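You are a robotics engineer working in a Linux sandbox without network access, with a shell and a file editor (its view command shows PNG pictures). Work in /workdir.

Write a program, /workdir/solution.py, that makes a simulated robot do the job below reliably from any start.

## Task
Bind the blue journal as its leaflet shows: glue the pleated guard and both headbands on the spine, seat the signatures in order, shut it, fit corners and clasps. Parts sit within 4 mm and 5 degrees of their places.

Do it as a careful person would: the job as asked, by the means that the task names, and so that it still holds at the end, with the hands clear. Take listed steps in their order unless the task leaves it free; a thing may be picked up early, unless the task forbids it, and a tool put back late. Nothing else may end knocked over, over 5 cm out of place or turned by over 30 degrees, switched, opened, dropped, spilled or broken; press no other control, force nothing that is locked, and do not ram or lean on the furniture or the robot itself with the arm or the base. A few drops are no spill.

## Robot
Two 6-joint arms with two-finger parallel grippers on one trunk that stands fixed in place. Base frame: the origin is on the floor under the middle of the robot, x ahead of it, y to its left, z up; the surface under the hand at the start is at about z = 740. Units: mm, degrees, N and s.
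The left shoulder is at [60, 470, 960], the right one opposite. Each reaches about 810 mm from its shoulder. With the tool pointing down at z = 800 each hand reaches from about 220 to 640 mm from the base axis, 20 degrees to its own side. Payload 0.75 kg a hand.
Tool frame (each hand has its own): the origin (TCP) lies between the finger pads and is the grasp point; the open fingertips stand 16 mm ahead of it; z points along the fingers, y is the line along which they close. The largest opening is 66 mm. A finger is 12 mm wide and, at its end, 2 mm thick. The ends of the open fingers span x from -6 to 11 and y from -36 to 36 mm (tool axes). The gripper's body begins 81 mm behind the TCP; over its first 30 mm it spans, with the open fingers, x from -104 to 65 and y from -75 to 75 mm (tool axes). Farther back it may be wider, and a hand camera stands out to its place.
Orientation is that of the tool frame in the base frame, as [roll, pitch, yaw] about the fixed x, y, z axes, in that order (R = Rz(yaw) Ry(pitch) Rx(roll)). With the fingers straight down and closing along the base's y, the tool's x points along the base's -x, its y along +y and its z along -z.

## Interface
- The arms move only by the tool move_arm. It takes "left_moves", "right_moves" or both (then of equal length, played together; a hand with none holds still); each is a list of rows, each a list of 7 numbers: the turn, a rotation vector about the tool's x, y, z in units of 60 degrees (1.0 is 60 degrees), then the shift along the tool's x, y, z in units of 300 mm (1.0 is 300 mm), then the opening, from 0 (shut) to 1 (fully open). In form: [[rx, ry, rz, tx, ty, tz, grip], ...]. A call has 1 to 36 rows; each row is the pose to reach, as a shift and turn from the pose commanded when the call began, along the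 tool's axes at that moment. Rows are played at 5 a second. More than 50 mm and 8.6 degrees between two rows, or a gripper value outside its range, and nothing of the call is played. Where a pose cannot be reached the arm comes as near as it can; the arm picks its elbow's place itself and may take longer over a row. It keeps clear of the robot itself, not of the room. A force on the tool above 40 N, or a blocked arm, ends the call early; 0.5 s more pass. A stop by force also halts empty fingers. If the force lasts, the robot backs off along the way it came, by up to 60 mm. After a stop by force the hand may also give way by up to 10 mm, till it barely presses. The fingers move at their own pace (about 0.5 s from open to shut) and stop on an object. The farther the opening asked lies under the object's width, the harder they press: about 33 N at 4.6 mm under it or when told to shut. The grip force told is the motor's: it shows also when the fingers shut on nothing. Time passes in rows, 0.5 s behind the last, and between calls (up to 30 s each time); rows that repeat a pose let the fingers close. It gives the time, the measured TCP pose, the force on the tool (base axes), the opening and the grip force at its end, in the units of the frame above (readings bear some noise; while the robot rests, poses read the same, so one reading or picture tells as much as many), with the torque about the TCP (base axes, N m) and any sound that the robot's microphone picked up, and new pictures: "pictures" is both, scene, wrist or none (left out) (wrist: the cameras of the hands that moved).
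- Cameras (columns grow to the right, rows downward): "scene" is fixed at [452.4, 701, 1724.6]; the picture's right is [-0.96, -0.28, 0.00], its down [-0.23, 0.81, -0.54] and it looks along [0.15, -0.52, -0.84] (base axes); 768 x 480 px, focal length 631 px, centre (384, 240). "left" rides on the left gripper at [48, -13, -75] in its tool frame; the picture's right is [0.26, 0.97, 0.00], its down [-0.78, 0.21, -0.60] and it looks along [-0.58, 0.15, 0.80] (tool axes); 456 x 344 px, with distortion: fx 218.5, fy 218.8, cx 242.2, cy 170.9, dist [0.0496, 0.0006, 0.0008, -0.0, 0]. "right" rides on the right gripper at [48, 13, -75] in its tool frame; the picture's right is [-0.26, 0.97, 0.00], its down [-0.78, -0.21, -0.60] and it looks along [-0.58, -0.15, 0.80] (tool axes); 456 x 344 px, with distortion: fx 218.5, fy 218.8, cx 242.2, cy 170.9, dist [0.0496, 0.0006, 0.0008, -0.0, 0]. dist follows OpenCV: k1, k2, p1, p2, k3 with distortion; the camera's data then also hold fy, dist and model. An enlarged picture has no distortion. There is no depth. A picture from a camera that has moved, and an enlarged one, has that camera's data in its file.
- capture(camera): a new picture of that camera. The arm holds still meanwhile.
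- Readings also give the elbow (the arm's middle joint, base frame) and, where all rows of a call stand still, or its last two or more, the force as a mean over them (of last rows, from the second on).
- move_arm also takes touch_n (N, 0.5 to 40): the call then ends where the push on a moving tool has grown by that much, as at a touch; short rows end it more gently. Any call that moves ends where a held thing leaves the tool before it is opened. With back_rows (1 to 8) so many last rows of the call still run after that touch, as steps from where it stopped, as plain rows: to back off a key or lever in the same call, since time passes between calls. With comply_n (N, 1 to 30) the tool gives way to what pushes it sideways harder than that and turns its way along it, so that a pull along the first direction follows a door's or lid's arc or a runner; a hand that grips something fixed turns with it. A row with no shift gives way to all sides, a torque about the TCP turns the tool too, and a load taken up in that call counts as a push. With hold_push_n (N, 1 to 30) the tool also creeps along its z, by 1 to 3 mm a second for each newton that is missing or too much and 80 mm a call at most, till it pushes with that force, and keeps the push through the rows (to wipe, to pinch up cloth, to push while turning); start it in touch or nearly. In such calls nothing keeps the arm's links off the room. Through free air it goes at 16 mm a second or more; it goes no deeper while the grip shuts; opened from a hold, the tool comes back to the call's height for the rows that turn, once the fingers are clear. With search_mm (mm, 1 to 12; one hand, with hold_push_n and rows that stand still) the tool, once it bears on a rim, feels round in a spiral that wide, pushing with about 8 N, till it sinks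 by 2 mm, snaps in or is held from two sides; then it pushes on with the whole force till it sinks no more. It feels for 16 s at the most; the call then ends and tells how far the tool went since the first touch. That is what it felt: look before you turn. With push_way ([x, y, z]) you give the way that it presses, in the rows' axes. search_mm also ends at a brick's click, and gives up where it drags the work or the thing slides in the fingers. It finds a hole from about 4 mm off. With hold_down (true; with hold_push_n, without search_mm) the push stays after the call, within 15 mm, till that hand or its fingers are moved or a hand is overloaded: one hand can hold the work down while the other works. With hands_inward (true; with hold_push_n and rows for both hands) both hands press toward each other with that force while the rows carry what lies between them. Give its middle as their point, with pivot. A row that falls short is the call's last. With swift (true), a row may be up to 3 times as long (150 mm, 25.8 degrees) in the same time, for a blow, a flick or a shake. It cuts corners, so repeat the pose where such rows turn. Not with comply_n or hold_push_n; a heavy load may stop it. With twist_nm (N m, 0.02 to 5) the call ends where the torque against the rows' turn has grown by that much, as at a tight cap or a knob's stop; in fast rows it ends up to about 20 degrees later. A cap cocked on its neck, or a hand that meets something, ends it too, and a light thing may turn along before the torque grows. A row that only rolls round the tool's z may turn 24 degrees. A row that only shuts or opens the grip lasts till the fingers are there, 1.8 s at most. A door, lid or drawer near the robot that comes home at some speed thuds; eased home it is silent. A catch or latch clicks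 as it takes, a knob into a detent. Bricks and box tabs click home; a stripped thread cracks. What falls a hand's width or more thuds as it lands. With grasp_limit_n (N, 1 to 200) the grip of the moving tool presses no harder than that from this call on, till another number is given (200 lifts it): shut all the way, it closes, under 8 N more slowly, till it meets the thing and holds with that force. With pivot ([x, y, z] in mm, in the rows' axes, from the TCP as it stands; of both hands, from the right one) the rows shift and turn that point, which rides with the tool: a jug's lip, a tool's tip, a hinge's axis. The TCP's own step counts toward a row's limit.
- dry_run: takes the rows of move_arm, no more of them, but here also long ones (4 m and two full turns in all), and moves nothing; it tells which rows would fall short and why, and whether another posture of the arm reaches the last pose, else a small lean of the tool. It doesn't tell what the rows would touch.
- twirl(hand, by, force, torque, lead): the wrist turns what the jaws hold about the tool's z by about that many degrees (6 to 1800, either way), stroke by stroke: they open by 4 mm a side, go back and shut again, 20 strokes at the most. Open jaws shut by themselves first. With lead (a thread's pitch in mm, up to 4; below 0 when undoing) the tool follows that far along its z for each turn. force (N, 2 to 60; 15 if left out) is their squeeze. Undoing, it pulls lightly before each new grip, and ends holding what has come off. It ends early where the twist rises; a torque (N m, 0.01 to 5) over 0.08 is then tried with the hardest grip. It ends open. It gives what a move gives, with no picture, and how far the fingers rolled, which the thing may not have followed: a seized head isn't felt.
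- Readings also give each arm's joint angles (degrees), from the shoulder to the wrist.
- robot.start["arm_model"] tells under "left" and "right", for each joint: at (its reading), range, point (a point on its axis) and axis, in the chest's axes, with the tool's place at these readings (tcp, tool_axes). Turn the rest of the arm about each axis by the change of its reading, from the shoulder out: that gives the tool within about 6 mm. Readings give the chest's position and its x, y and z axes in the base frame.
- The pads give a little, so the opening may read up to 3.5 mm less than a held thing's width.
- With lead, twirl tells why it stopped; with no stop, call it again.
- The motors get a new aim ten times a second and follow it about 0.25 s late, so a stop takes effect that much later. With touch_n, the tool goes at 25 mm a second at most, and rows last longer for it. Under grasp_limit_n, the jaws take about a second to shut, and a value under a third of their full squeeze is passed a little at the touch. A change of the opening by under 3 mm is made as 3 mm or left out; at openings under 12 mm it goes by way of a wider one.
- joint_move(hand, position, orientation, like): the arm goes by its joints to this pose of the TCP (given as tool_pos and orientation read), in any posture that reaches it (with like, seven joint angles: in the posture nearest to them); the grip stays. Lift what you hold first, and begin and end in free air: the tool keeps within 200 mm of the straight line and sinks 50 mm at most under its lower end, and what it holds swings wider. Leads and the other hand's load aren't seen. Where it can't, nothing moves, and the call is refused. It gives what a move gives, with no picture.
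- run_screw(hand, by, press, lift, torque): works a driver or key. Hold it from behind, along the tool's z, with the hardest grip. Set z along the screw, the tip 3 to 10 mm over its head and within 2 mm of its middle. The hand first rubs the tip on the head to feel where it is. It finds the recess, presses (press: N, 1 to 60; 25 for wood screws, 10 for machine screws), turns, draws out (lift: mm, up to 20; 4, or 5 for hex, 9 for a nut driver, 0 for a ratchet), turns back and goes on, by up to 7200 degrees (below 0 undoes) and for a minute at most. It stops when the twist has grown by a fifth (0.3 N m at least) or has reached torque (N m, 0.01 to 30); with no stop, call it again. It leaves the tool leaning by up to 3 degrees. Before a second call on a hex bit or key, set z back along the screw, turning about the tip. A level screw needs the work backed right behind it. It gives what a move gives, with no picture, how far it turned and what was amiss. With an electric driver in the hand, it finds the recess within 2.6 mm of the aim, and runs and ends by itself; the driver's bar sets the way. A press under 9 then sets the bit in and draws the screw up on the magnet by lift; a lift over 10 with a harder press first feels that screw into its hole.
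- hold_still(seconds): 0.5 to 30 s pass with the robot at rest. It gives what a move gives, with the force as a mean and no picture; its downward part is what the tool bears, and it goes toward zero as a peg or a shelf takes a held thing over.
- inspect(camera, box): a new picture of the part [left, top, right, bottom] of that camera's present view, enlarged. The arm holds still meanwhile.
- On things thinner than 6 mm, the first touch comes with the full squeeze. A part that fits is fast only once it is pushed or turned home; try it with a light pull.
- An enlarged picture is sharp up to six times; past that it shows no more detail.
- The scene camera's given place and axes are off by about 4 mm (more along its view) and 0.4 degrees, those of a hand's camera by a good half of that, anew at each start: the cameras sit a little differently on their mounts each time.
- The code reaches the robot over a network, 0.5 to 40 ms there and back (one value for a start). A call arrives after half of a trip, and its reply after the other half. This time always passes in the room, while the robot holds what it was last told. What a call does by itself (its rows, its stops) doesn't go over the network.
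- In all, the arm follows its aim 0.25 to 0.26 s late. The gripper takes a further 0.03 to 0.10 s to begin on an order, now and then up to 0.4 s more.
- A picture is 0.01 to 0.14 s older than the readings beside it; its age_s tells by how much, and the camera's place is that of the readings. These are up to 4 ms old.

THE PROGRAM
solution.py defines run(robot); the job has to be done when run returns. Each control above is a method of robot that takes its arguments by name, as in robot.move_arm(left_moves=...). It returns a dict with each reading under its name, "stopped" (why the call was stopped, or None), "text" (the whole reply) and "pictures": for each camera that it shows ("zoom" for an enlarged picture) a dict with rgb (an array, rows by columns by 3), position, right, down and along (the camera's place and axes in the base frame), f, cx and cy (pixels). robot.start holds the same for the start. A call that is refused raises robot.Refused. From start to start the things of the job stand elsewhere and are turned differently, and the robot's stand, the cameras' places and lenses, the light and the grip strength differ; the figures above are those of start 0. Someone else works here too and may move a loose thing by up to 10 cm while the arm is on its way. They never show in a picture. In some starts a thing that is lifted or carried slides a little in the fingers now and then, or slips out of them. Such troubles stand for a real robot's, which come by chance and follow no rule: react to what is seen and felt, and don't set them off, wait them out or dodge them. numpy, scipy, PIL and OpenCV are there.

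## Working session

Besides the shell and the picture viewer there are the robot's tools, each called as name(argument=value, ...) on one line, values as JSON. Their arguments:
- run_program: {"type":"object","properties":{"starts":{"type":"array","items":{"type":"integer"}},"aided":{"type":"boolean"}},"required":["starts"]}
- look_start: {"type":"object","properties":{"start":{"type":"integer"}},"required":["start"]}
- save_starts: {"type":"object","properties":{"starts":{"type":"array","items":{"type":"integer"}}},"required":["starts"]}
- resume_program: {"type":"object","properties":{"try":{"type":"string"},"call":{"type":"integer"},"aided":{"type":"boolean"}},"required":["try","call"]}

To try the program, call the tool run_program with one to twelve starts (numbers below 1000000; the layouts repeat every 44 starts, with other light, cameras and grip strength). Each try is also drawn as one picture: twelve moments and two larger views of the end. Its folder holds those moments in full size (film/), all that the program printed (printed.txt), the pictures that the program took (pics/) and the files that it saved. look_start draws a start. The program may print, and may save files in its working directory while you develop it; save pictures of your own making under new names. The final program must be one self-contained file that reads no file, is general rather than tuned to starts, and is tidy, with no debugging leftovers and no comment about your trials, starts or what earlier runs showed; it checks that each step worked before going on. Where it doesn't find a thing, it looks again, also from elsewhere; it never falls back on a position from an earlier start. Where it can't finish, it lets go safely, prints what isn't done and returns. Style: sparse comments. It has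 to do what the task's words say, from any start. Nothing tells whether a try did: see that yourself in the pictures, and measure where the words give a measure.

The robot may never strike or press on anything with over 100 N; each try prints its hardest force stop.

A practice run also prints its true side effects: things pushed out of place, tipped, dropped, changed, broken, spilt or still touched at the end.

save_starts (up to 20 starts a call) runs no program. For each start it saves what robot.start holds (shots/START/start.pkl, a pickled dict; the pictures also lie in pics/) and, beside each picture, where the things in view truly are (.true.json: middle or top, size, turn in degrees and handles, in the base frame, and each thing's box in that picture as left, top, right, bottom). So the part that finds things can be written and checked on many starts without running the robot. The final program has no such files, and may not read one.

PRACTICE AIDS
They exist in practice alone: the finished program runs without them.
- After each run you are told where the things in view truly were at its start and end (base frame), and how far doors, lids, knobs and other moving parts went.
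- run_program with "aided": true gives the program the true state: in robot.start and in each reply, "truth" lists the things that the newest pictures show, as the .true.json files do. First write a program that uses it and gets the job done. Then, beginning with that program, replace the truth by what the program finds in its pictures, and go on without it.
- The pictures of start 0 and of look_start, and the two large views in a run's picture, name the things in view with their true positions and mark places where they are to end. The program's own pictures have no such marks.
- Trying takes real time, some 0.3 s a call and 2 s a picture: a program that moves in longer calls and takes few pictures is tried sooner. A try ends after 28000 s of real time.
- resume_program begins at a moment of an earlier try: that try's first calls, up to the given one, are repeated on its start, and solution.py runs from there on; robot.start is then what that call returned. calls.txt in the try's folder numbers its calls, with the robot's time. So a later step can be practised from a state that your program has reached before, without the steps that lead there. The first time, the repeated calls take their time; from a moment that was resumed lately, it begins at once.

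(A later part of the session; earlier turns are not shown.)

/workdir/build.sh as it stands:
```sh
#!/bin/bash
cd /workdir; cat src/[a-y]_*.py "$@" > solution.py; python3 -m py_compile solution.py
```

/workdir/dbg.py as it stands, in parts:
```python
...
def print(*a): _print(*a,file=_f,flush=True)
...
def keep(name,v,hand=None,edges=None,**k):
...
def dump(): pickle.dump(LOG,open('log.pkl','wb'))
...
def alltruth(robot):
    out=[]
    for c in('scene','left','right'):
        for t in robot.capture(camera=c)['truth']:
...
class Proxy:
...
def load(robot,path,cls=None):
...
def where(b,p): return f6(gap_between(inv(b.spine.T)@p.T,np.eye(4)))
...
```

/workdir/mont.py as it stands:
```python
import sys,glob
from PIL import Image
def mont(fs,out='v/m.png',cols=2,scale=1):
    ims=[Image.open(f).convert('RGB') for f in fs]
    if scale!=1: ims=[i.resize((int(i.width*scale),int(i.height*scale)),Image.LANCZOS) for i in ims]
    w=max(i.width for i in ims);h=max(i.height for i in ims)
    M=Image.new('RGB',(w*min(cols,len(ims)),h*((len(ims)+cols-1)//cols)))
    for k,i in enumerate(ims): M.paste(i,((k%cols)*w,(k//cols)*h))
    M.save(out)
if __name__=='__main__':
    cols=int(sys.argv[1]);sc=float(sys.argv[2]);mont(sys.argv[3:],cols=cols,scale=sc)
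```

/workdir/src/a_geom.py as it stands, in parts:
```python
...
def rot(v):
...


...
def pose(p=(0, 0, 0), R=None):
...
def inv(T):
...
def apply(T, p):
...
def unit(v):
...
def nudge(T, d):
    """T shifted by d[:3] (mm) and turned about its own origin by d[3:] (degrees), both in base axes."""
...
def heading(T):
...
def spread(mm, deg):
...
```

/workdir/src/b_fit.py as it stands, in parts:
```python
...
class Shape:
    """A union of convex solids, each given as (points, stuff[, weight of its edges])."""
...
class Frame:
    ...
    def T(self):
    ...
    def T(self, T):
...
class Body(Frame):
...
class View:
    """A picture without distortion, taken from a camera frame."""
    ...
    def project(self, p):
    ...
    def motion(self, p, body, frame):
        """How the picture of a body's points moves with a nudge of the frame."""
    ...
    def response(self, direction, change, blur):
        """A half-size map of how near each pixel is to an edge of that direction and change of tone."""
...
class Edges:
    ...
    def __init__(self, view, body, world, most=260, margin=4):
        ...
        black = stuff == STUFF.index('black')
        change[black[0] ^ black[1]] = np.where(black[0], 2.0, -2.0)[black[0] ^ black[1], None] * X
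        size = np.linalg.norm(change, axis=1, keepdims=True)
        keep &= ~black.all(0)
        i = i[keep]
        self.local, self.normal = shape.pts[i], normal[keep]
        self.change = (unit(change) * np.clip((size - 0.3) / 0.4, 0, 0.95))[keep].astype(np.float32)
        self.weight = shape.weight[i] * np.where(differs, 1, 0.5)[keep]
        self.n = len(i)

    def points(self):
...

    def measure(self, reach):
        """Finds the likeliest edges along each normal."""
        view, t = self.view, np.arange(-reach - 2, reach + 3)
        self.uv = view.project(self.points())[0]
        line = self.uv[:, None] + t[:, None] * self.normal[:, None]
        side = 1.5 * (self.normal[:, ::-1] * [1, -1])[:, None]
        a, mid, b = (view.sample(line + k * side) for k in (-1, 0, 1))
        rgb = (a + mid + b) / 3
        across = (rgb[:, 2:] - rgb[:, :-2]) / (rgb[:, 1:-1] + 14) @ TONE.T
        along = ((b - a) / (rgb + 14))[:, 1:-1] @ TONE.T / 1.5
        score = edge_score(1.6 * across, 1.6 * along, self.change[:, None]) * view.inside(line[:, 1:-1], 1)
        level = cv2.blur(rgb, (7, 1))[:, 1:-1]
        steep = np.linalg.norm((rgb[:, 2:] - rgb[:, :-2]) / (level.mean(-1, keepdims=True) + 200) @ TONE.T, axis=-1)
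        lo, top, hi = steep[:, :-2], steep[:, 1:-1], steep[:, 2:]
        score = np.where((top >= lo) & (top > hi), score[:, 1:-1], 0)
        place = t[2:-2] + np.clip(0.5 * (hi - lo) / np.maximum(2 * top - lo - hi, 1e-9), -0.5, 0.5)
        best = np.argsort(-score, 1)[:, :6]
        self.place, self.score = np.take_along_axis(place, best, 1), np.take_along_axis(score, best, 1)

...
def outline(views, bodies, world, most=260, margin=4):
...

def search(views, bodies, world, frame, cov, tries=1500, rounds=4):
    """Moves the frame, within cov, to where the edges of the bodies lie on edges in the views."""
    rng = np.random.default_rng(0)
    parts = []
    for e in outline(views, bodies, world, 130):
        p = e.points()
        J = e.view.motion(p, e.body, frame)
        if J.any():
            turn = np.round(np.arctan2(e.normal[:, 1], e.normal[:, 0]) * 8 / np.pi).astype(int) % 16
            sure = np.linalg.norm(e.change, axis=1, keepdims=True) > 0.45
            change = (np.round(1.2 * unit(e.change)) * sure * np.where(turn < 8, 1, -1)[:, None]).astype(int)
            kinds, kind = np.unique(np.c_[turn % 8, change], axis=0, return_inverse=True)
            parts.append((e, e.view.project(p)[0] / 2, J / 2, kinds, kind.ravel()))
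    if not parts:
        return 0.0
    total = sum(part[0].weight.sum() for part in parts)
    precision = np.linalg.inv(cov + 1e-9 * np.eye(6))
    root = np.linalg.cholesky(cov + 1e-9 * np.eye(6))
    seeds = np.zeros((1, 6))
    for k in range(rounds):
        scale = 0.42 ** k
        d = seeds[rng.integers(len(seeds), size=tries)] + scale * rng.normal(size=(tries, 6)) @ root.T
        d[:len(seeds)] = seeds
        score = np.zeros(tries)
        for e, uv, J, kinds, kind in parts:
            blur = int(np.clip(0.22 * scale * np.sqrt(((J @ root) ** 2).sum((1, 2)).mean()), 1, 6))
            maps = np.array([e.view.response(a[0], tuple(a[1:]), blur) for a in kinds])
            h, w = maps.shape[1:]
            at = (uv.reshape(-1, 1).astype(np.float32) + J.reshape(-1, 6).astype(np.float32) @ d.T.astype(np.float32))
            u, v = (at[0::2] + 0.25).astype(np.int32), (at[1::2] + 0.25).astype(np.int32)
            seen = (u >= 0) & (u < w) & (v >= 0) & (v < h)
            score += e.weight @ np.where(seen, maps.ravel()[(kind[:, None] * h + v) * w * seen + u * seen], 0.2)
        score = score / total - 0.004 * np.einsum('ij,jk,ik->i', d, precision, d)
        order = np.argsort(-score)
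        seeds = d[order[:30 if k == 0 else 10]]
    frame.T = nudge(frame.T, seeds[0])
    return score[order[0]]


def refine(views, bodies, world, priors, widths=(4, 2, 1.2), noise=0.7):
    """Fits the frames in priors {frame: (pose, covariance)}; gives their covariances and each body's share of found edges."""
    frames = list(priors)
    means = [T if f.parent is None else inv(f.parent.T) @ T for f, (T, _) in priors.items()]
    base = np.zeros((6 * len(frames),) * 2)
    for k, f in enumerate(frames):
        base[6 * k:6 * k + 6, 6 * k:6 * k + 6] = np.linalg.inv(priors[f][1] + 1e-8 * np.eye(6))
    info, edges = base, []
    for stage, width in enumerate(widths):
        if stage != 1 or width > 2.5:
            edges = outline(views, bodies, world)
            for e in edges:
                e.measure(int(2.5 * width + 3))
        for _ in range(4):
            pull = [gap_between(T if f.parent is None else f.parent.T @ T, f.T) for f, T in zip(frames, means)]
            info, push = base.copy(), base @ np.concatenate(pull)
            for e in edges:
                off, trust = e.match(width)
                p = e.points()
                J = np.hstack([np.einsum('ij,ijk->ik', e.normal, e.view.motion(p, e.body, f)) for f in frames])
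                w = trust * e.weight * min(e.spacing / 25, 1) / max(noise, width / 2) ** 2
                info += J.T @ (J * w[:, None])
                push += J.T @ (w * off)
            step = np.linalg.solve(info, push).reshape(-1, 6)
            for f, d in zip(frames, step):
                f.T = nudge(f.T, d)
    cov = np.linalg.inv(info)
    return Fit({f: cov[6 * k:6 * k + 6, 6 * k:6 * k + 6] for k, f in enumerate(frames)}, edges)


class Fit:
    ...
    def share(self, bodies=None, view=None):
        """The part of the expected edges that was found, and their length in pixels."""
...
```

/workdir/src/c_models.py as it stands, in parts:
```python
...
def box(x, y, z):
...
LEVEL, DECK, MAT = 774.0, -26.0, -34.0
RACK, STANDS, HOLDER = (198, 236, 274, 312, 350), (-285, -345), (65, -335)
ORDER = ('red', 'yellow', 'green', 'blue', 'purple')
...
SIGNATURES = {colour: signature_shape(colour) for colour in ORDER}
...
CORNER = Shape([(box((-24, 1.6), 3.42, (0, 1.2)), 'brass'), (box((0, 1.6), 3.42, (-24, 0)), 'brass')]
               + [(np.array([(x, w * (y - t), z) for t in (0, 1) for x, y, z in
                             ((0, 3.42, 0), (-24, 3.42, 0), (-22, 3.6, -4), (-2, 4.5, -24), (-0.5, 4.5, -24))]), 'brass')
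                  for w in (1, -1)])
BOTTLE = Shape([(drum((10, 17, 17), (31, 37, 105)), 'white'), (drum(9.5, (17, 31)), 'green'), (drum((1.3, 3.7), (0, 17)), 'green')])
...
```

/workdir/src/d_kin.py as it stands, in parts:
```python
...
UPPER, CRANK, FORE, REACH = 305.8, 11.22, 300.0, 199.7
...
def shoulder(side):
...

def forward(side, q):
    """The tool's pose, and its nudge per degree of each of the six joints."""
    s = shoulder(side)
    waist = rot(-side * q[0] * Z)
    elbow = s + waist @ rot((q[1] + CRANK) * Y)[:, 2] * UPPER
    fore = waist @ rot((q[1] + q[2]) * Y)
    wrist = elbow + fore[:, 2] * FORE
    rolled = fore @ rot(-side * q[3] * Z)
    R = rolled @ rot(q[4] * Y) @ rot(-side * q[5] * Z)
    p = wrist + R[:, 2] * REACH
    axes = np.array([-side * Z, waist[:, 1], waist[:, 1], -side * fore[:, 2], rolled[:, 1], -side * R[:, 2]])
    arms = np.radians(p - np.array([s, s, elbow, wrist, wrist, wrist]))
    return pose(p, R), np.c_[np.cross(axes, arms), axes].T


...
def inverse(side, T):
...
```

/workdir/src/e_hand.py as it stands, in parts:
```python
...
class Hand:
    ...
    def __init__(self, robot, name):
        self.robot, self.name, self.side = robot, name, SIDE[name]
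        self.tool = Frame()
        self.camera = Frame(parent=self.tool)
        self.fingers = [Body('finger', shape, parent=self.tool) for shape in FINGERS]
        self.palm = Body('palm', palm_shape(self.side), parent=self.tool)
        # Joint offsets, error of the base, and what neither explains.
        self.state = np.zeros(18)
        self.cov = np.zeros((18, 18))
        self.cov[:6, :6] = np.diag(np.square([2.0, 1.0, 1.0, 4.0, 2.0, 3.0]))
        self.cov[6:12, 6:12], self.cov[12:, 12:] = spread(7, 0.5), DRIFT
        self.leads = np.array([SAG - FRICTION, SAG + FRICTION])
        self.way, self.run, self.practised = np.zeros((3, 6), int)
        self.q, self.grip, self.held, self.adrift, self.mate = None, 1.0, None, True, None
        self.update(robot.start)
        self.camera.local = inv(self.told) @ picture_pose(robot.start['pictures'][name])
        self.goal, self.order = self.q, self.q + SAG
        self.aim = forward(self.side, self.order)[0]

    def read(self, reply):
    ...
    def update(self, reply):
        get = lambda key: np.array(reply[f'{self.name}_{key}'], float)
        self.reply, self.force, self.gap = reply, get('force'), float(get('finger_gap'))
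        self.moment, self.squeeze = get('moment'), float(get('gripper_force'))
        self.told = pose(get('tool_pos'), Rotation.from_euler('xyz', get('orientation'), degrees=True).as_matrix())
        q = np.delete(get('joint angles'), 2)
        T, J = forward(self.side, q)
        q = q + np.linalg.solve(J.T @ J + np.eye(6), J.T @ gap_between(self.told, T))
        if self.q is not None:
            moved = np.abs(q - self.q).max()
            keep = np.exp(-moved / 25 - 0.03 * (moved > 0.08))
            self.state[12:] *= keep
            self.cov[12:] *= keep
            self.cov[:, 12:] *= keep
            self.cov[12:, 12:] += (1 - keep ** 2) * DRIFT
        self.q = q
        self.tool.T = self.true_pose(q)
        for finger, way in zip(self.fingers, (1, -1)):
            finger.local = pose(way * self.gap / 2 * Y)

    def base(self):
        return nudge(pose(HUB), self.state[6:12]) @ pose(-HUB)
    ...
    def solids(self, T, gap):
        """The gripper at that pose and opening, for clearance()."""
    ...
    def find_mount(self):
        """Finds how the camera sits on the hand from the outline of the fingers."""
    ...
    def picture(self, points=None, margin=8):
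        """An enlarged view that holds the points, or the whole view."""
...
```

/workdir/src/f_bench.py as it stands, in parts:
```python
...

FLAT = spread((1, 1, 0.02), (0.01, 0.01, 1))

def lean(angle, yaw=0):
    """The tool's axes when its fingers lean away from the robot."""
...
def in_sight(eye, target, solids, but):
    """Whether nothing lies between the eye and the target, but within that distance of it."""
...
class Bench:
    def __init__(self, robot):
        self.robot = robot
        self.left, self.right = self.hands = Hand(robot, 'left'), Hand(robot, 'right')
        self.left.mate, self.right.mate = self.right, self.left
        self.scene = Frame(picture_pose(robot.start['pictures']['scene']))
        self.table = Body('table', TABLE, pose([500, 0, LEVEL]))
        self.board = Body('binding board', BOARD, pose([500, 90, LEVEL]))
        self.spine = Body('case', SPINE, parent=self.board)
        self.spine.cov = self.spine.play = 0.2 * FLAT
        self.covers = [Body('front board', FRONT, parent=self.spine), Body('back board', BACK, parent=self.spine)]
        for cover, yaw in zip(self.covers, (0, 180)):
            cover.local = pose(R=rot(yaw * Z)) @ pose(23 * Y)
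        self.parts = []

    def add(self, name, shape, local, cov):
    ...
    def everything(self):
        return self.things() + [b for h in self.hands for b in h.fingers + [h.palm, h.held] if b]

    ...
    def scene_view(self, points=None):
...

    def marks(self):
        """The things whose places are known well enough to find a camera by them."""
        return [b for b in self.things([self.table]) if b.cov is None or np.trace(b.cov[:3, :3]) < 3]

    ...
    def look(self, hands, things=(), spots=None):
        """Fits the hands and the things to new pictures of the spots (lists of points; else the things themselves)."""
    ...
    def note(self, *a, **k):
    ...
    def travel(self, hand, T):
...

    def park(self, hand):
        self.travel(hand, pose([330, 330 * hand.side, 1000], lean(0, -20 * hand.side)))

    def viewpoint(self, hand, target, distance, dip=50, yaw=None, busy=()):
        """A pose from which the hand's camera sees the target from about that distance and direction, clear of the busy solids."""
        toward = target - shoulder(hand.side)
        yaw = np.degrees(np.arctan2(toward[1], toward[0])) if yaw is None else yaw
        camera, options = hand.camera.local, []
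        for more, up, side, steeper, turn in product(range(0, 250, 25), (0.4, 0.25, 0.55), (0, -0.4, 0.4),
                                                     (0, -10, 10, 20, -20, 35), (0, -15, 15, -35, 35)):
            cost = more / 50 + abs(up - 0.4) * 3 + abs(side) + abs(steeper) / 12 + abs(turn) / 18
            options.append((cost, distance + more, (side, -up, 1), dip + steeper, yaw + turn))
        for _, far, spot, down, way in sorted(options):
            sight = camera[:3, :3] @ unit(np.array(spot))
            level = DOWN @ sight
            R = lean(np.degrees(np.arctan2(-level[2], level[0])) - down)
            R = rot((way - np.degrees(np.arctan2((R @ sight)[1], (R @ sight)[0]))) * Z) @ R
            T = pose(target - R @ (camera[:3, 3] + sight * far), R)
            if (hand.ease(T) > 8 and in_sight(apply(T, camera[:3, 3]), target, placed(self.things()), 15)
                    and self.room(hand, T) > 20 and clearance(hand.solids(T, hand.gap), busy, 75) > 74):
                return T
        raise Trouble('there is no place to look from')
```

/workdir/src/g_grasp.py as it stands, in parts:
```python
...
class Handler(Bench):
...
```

```bash
cd /workdir && python3 - <<'E'
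import json,numpy as np
for s in range(32):
    j=json.load(open(f'shots/{s}/pics/000_scene.json'));print(s,np.round(j['position']).astype(int).tolist(),round(j['f']),end=' | ' if s%4<3 else '\n')
E
python3 mont.py 4 0.45 $(for s in 2 11 14 17 18 21 25 28 31 16 9 29; do echo shots/$s/pics/000_scene.png; done)
```

```text
0 [452, 701, 1725] 631 | 1 [391, 644, 1773] 624 | 2 [355, -581, 1732] 538 | 3 [340, -856, 1420] 594
4 [128, 600, 1750] 568 | 5 [219, 986, 1430] 592 | 6 [166, 904, 1438] 659 | 7 [328, -732, 1542] 573
8 [-92, 805, 1983] 659 | 9 [422, 958, 1495] 659 | 10 [314, 938, 1514] 659 | 11 [510, 709, 1748] 625
12 [110, 834, 1502] 581 | 13 [8, 581, 1717] 574 | 14 [166, 904, 1485] 659 | 15 [320, -480, 1755] 524
16 [266, -372, 1754] 485 | 17 [240, -604, 1670] 529 | 18 [349, -680, 1570] 562 | 19 [203, 950, 1441] 659
20 [348, -496, 1652] 549 | 21 [402, 980, 1455] 659 | 22 [302, -490, 1686] 544 | 23 [165, -437, 1744] 509
24 [369, 602, 1739] 595 | 25 [2, 1501, 1867] 659 | 26 [237, 928, 1507] 659 | 27 [285, 913, 1527] 659
28 [347, 990, 1564] 659 | 29 [42, 552, 1750] 574 | 30 [207, 875, 1561] 596 | 31 [132, -1078, 1628] 659
```

View /workdir/v/m.png

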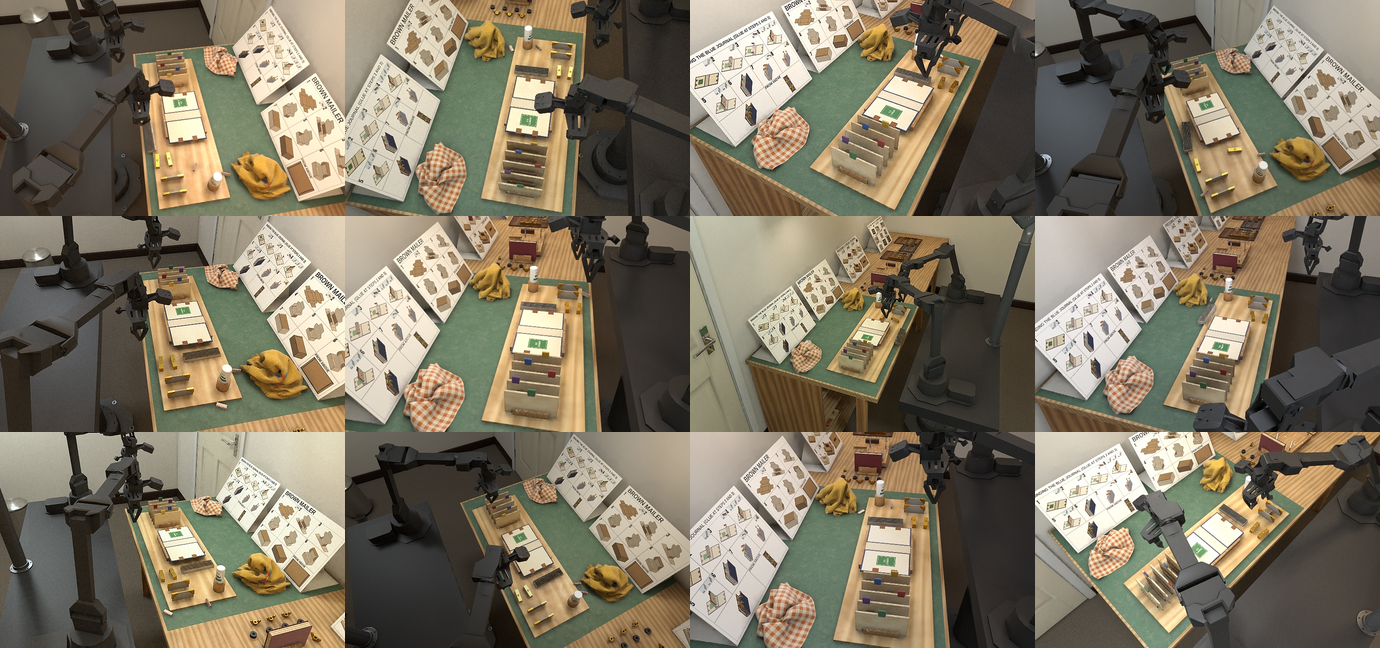

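```bash
cd /workdir && python3 - <<'E'
s=open('src/b_fit.py').read()
a=s.index("def search(");b=s.index("def refine(")
s=s[:a]+'''def search(views, bodies, world, frame, cov, tries=1500, rounds=4):
    """Moves the frame, within cov, to where the edges of the bodies lie on edges in the views."""
    rng = np.random.default_rng(0)
    parts = [(e, e.view.project(e.points())[0], e.view.motion(e.points(), e.body, frame)) for e in outline(views, bodies, world, 130)]
    parts = [(e, np.float32(uv[..., None]), np.float32(J)) for e, uv, J in parts if J.any()]
    if not parts:
        return 0.0
    total = sum(e.weight.sum() for e, _, _ in parts)
    precision = np.linalg.inv(cov + 1e-9 * np.eye(6))
    root = np.linalg.cholesky(cov + 1e-9 * np.eye(6))
    seeds = np.zeros((1, 6))
    for k in range(rounds):
        scale = 0.42 ** k
        d = seeds[rng.integers(len(seeds), size=tries)] + scale * rng.normal(size=(tries, 6)) @ root.T
        d[:len(seeds)] = seeds
        score = -0.004 * np.einsum('ij,jk,ik->i', d, precision, d)
        for e, uv, J in parts:
            at = uv + (J.reshape(-1, 6) @ np.float32(d.T)).reshape(-1, 2, tries)
            score += e.tally(at[:, 0], at[:, 1], 0.22 * scale * np.sqrt(((J @ root) ** 2).sum((1, 2)).mean())) / total
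        seeds = d[np.argsort(-score)[:30 if k == 0 else 10]]
    frame.T = nudge(frame.T, seeds[0])
    return score.max()


def scan(view, bodies, world, frame, radius, step, yaws):
    """Tries the frame at each place of a level grid and each turn; gives (score, pose) of the best place for each turn."""
    start, found = frame.T, []
    grid = np.array([(x, y, 0) for x, y in product(np.arange(-radius, radius + 1, step), repeat=2) if np.hypot(x, y) <= radius])
    shifts = np.float32(grid @ view.camera.R)
    blur = 0.8 * step * view.f / np.linalg.norm(frame.p - view.camera.p)
    for yaw in yaws:
        frame.T = nudge(start, np.r_[0, 0, 0, yaw * Z])
        score, total = np.zeros(len(grid)), 1e-6
        for e in outline([view], bodies, world, 110):
            v = np.float32(apply(inv(view.camera.T), e.points()))[:, None] + shifts
            u, w = (view.centre[k] + view.f * v[..., k] / np.maximum(v[..., 2], 1) for k in (0, 1))
            score += e.tally(u, w, blur)
            total += e.weight.sum()
        found.append((score.max() / total, pose(grid[score.argmax()]) @ frame.T))
    frame.T = start
    return sorted(found, key=lambda option: -option[0])


'''+s[b:]
s=s.replace('''    def measure(self, reach):''','''    def tally(self, u, v, blur):
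        """The summed edge response of the points, for each column of their places u, v in the picture."""
        if self.kinds is None:
            turn = np.round(np.arctan2(self.normal[:, 1], self.normal[:, 0]) * 8 / np.pi).astype(int) % 16
            sure = np.linalg.norm(self.change, axis=1, keepdims=True) > 0.45
            change = (np.round(1.2 * unit(self.change)) * sure * np.where(turn < 8, 1, -1)[:, None]).astype(int)
            self.kinds = np.unique(np.c_[turn % 8, change], axis=0, return_inverse=True)
        score = 0
        for k, kind in enumerate(self.kinds[0]):
            mine = self.kinds[1].ravel() == k
            chart = self.view.response(kind[0], tuple(kind[1:]), int(np.clip(blur / 2, 1, 6)))
            x, y = (np.float32(a[mine]) / 2 - 0.25 for a in (u, v))
            score = score + self.weight[mine] @ cv2.remap(chart, x, y, cv2.INTER_NEAREST, borderValue=0.2)
        return score

    def measure(self, reach):''')
s=s.replace("        self.n = len(i)\n","        self.n, self.kinds = len(i), None\n")
open('src/b_fit.py','w').write(s)

s=open('src/d_kin.py').read()
s=s.replace('''def forward(side, q):
    """The tool's pose, and its nudge per degree of each of the six joints."""
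    s = shoulder(side)
    waist = rot(-side * q[0] * Z)
    elbow = s + waist @ rot((q[1] + CRANK) * Y)[:, 2] * UPPER
    fore = waist @ rot((q[1] + q[2]) * Y)
    wrist = elbow + fore[:, 2] * FORE
''','''def limbs(side, q):
    """The poses of the upper arm and the forearm."""
    waist = rot(-side * q[0] * Z)
    upper = pose(shoulder(side), waist @ rot((q[1] + CRANK) * Y))
    return upper, pose(apply(upper, UPPER * Z), waist @ rot((q[1] + q[2]) * Y))


def forward(side, q):
    """The tool's pose, and its nudge per degree of each of the six joints."""
    (s, waist), (elbow, fore) = ((T[:3, 3], T[:3, :3]) for T in limbs(side, q))
    wrist = elbow + fore[:, 2] * FORE
''')
open('src/d_kin.py','w').write(s)
s=open('src/c_models.py').read()
s=s.replace("BLADE = ","LIMB = Shape([(box(48, 48, (-40, 335)), 'black', 0)])\nBLADE = ")
open('src/c_models.py','w').write(s)
s=open('src/e_hand.py').read()
s=s.replace("""        # Joint offsets""","""        self.limbs = [Body('arm', LIMB), Body('arm', LIMB)]
        # Joint offsets""")
s=s.replace("""            finger.local = pose(way * self.gap / 2 * Y)
""","""            finger.local = pose(way * self.gap / 2 * Y)
        self.limbs[0].T, self.limbs[1].T = limbs(self.side, q)
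""")
open('src/e_hand.py','w').write(s)
s=open('src/f_bench.py').read()
s=s.replace("h.fingers + [h.palm, h.held] if b]","h.fingers + h.limbs + [h.palm, h.held] if b]")
open('src/f_bench.py','w').write(s)
E
cat > off.py <<'E'
exec(open('/workdir/dev.py').read())
class R:
    Refused=Exception
    def __init__(s,n): s.start=pickle.load(open(f'/workdir/shots/{n}/start.pkl','rb'))
def things(s):
    th=[]
    for c in('scene','right','left'):
        for t in json.load(open(f'/workdir/shots/{s%44}/pics/000_{c}.true.json'))['things']:
            if not any(t['name']==u['name'] and t['centre']==u['centre'] for u in th): th.append(t)
    b=[t for t in th if t['name']=='case back board'] or [t for t in th if 'front board' in t['name']]
    return np.array(b[0]['pivot'])+[0,23 if 'back' in b[0]['name'] else -23,0],th
E
cat > t26.py <<'E'
exec(open('off.py').read())
for n in range(32):
    r=R(n);b=Bench(r);c,_=things(n);v=View(r.start['pictures']['scene'],b.scene);t=time.process_time()
    for y in STANDS:
        for x,a in((-140,180),(-50,0)): b.add('corner',CORNER,pose([x,y,14],rot(a*Z)),0*FLAT)
    b.add('bottle',BOTTLE,pose([*HOLDER,DECK+12.3]),0*FLAT)
    W=b.everything();B=b.things([b.table])
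    f=scan(v,B,[w for w in W if w in b.things()],b.board,240,7,(-12,-6,0,6,12));b.board.T=f[0][1]
    search([v],B,W,b.board,spread((5,5,.01),(.01,.01,2)));fit=refine([v],B,W,{b.board:(b.board.T,spread((9,9,.01),(.01,.01,3))),b.scene:(b.scene.T,spread(4,.4))})
    print(n,round(f[0][0],2),round(f[1][0],2),(b.board.p-c)[:2].round(),round(heading(b.board.T),1),round(fit.share()[0],2),round(time.process_time()-t,1),end=' | ' if n%3<2 else '\n')
E
python3 t26.py
```

```text
0 0.48 0.29 [-5.  0.] -0.2 0.8 1.2 | 1 0.46 0.28 [1. 1.] 0.1 0.81 1.2 | 2 0.46 0.28 [-3. -1.] 0.1 0.77 1.2
3 0.49 0.3 [-3. -5.] 0.3 0.78 1.2 | 4 0.3 0.22 [5. 2.] -0.1 0.79 1.2 | 5 0.47 0.34 [-0. -5.] -0.3 0.75 1.2
6 0.49 0.32 [-8.  0.] -0.4 0.74 1.2 | 7 0.51 0.31 [0. 0.] -0.2 0.76 1.1 | 8 0.33 0.25 [8. 3.] -0.1 0.7 1.1
9 0.45 0.29 [3. 2.] 0.1 0.77 1.4 | 10 0.45 0.31 [-6. -3.] -0.3 0.76 1.2 | 11 0.4 0.26 [ 4. -2.] 0.5 0.76 1.1
12 0.51 0.34 [-5. -5.] -0.2 0.79 1.1 | 13 0.38 0.25 [-5.  2.] -0.6 0.79 1.1 | 14 0.52 0.32 [3. 2.] 0.0 0.78 1.2
15 0.39 0.26 [0. 4.] -0.4 0.72 1.1 | 16 0.41 0.28 [ 4. -9.] -0.1 0.71 1.1 | 17 0.47 0.3 [-2. -7.] 0.0 0.77 1.1
18 0.47 0.3 [ 5. -0.] -0.4 0.77 1.2 | 19 0.44 0.3 [ 2. -3.] -0.2 0.74 1.2 | 20 0.43 0.27 [3. 3.] -0.4 0.73 1.1
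21 0.49 0.31 [16.  1.] 0.5 0.75 1.4 | 22 0.32 0.24 [-6. -0.] 0.1 0.69 1.1 | 23 0.37 0.24 [ 7. -3.] 0.0 0.65 1.1
24 0.44 0.29 [5. 4.] -0.2 0.8 1.2 | 25 0.46 0.34 [-3. -3.] -0.2 0.74 1.0 | 26 0.49 0.31 [ 1. -0.] -0.0 0.77 1.3
27 0.45 0.3 [ 0. 10.] 0.1 0.76 1.2 | 28 0.46 0.29 [3. 6.] -0.1 0.77 1.2 | 29 0.42 0.28 [1. 4.] 0.3 0.81 1.3
30 0.43 0.3 [-0.  2.] -0.1 0.76 1.2 | 31 0.51 0.36 [2. 2.] -0.1 0.76 1.3 | 
```

```bash
cd /workdir && python3 - <<'E'
s=open('src/f_bench.py').read()
a=s.index("    def park(self");b=s.index("    def viewpoint(")
s=s[:a]+'''    def park(self, hand):
        """Out of the other hand's way and, as far as can be, out of the scene camera's."""
        spots = apply(self.board.T, list(product((-180, -20, 140), range(-400, 401, 100), [0])))
        options = []
        for turn in (-30, -55, 0, 25):
            R = rot(turn * hand.side * Z)
            T = pose(shoulder(hand.side) + R @ [270, 0, 60], R @ lean(0))
            arm = hand.solids(T, 66) + [(LIMB, P) for P in limbs(hand.side, inverse(hand.side, T))]
            options.append((sum(not in_sight(self.scene.p, p, arm, 0) for p in spots), T))
        self.travel(hand, min(options, key=lambda option: option[0])[1])

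'''+s[b:]
s=s.replace('''    def marks(self):''','''    def find_board(self, radius, yaws):
        """Finds the binding board in the scene camera's view."""
        view, marks = self.scene_view(), self.marks()
        self.board.T = scan(view, marks, self.things(), self.board, radius, 7, yaws)[0][1]
        search([view], marks, self.everything(), self.board, 4 * FLAT)
        views = [view] + [self.scene_view(apply(self.board.T, box(140, (0, y), 10))) for y in (390, -390)]
        priors = {self.board: (self.board.T, 16 * FLAT), self.scene: (self.scene.T, self.scene_cov)}
        fit = refine(views, marks, self.everything(), priors)
        self.scene_cov = spread(0.5, 0.03)
        self.note('board', None, share=fit.share()[0], p=self.board.p, yaw=heading(self.board.T))
        return fit.share()[0] > 0.5

    def marks(self):''')
s=s.replace("""        self.table = Body""","""        self.scene_cov = spread(4, 0.4)
        self.table = Body""")
s=s.replace("FLAT = spread((1, 1, 0.02), (0.01, 0.01, 1))","FLAT = spread((1, 1, 0.02), (0.01, 0.01, 0.7))")
open('src/f_bench.py','w').write(s)
E
cat > e.py <<'E'
import json,os
def run(robot):
  try:
    b=Handler(Proxy(robot));l,r=b.hands;small=spread([.7,.7,.3],[.7,.7,.7])
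    b.corners=[b.add('corner',CORNER,pose([x,y,14],rot(a*Z)),small) for y in STANDS for x,a in((-140,180),(-50,0))]
    b.bottle=b.add('bottle',BOTTLE,pose([*HOLDER,DECK+12.3]),spread([.7,.7,.3],[1,1,.01]))
    b.sig={k:b.add(k,SIGNATURES[k],pose([-10,y,DECK]),spread(3,3)) for k,y in zip(ORDER,(274,198,350,236,312))}
    print('mount',[h.find_mount() for h in b.hands]);b.find_board(240,(-8,-4,0,4,8));b.table.T=b.board.T
    for h in b.hands: b.park(h)
    b.find_board(8,(0,));keep('scene',b.scene_view(),board=b.board.T)
    T=alltruth(b.robot);t=[t for t in T if 'case' in t['name'] and ' board' in t['name']][0]
    c=np.array(t['pivot'])+[0,23 if 'back' in t['name'] else -23,0]
    P=[(t['name'],apply(b.board.T,np.array(t['centre'])-c)) for t in T if any(k in t['name'] for k in('guard','headband','clasp'))]
    for k,(h,t,dist,dip,yaw) in enumerate(((r,(-20,-250,DECK),300,50,10),(r,(-10,-290,DECK),380,80,0),(l,(-20,100,0),300,50,-30),(l,(-40,150,0),380,80,0))):
        TAG[0]=f'V{k}';b.travel(h,b.viewpoint(h,apply(b.board.T,t),dist,dip,yaw));b.look([h]);print(k,apply(inv(b.board.T),h.camera.p))
        W=[(x.name,x.T.copy()) for x in b.everything()];given=robot.start['pictures'][h.name]
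        for i,j in product((0,1),(0,1)): keep('tile',View(b.robot.inspect(camera=h.name,box=[i*228,j*120,i*228+228,j*120+172])['pictures']['zoom'],h.camera),h,board=b.board.T,world=W)
        for name,p in P:
            if h is r and h.picture.__self__ and abs(apply(inv(h.camera.T),p)[1]/apply(inv(h.camera.T),p)[2])<.8:
                keep('zoom '+name,h.picture(p+(box(85,85,10) if 'guard' in name else box(35,35,10))),h,board=b.board.T,world=W,true=p)
        if k==1: b.park(r)
  finally: dump()
E
./build.sh dbg.py e.py
```

```text
(no output)
```

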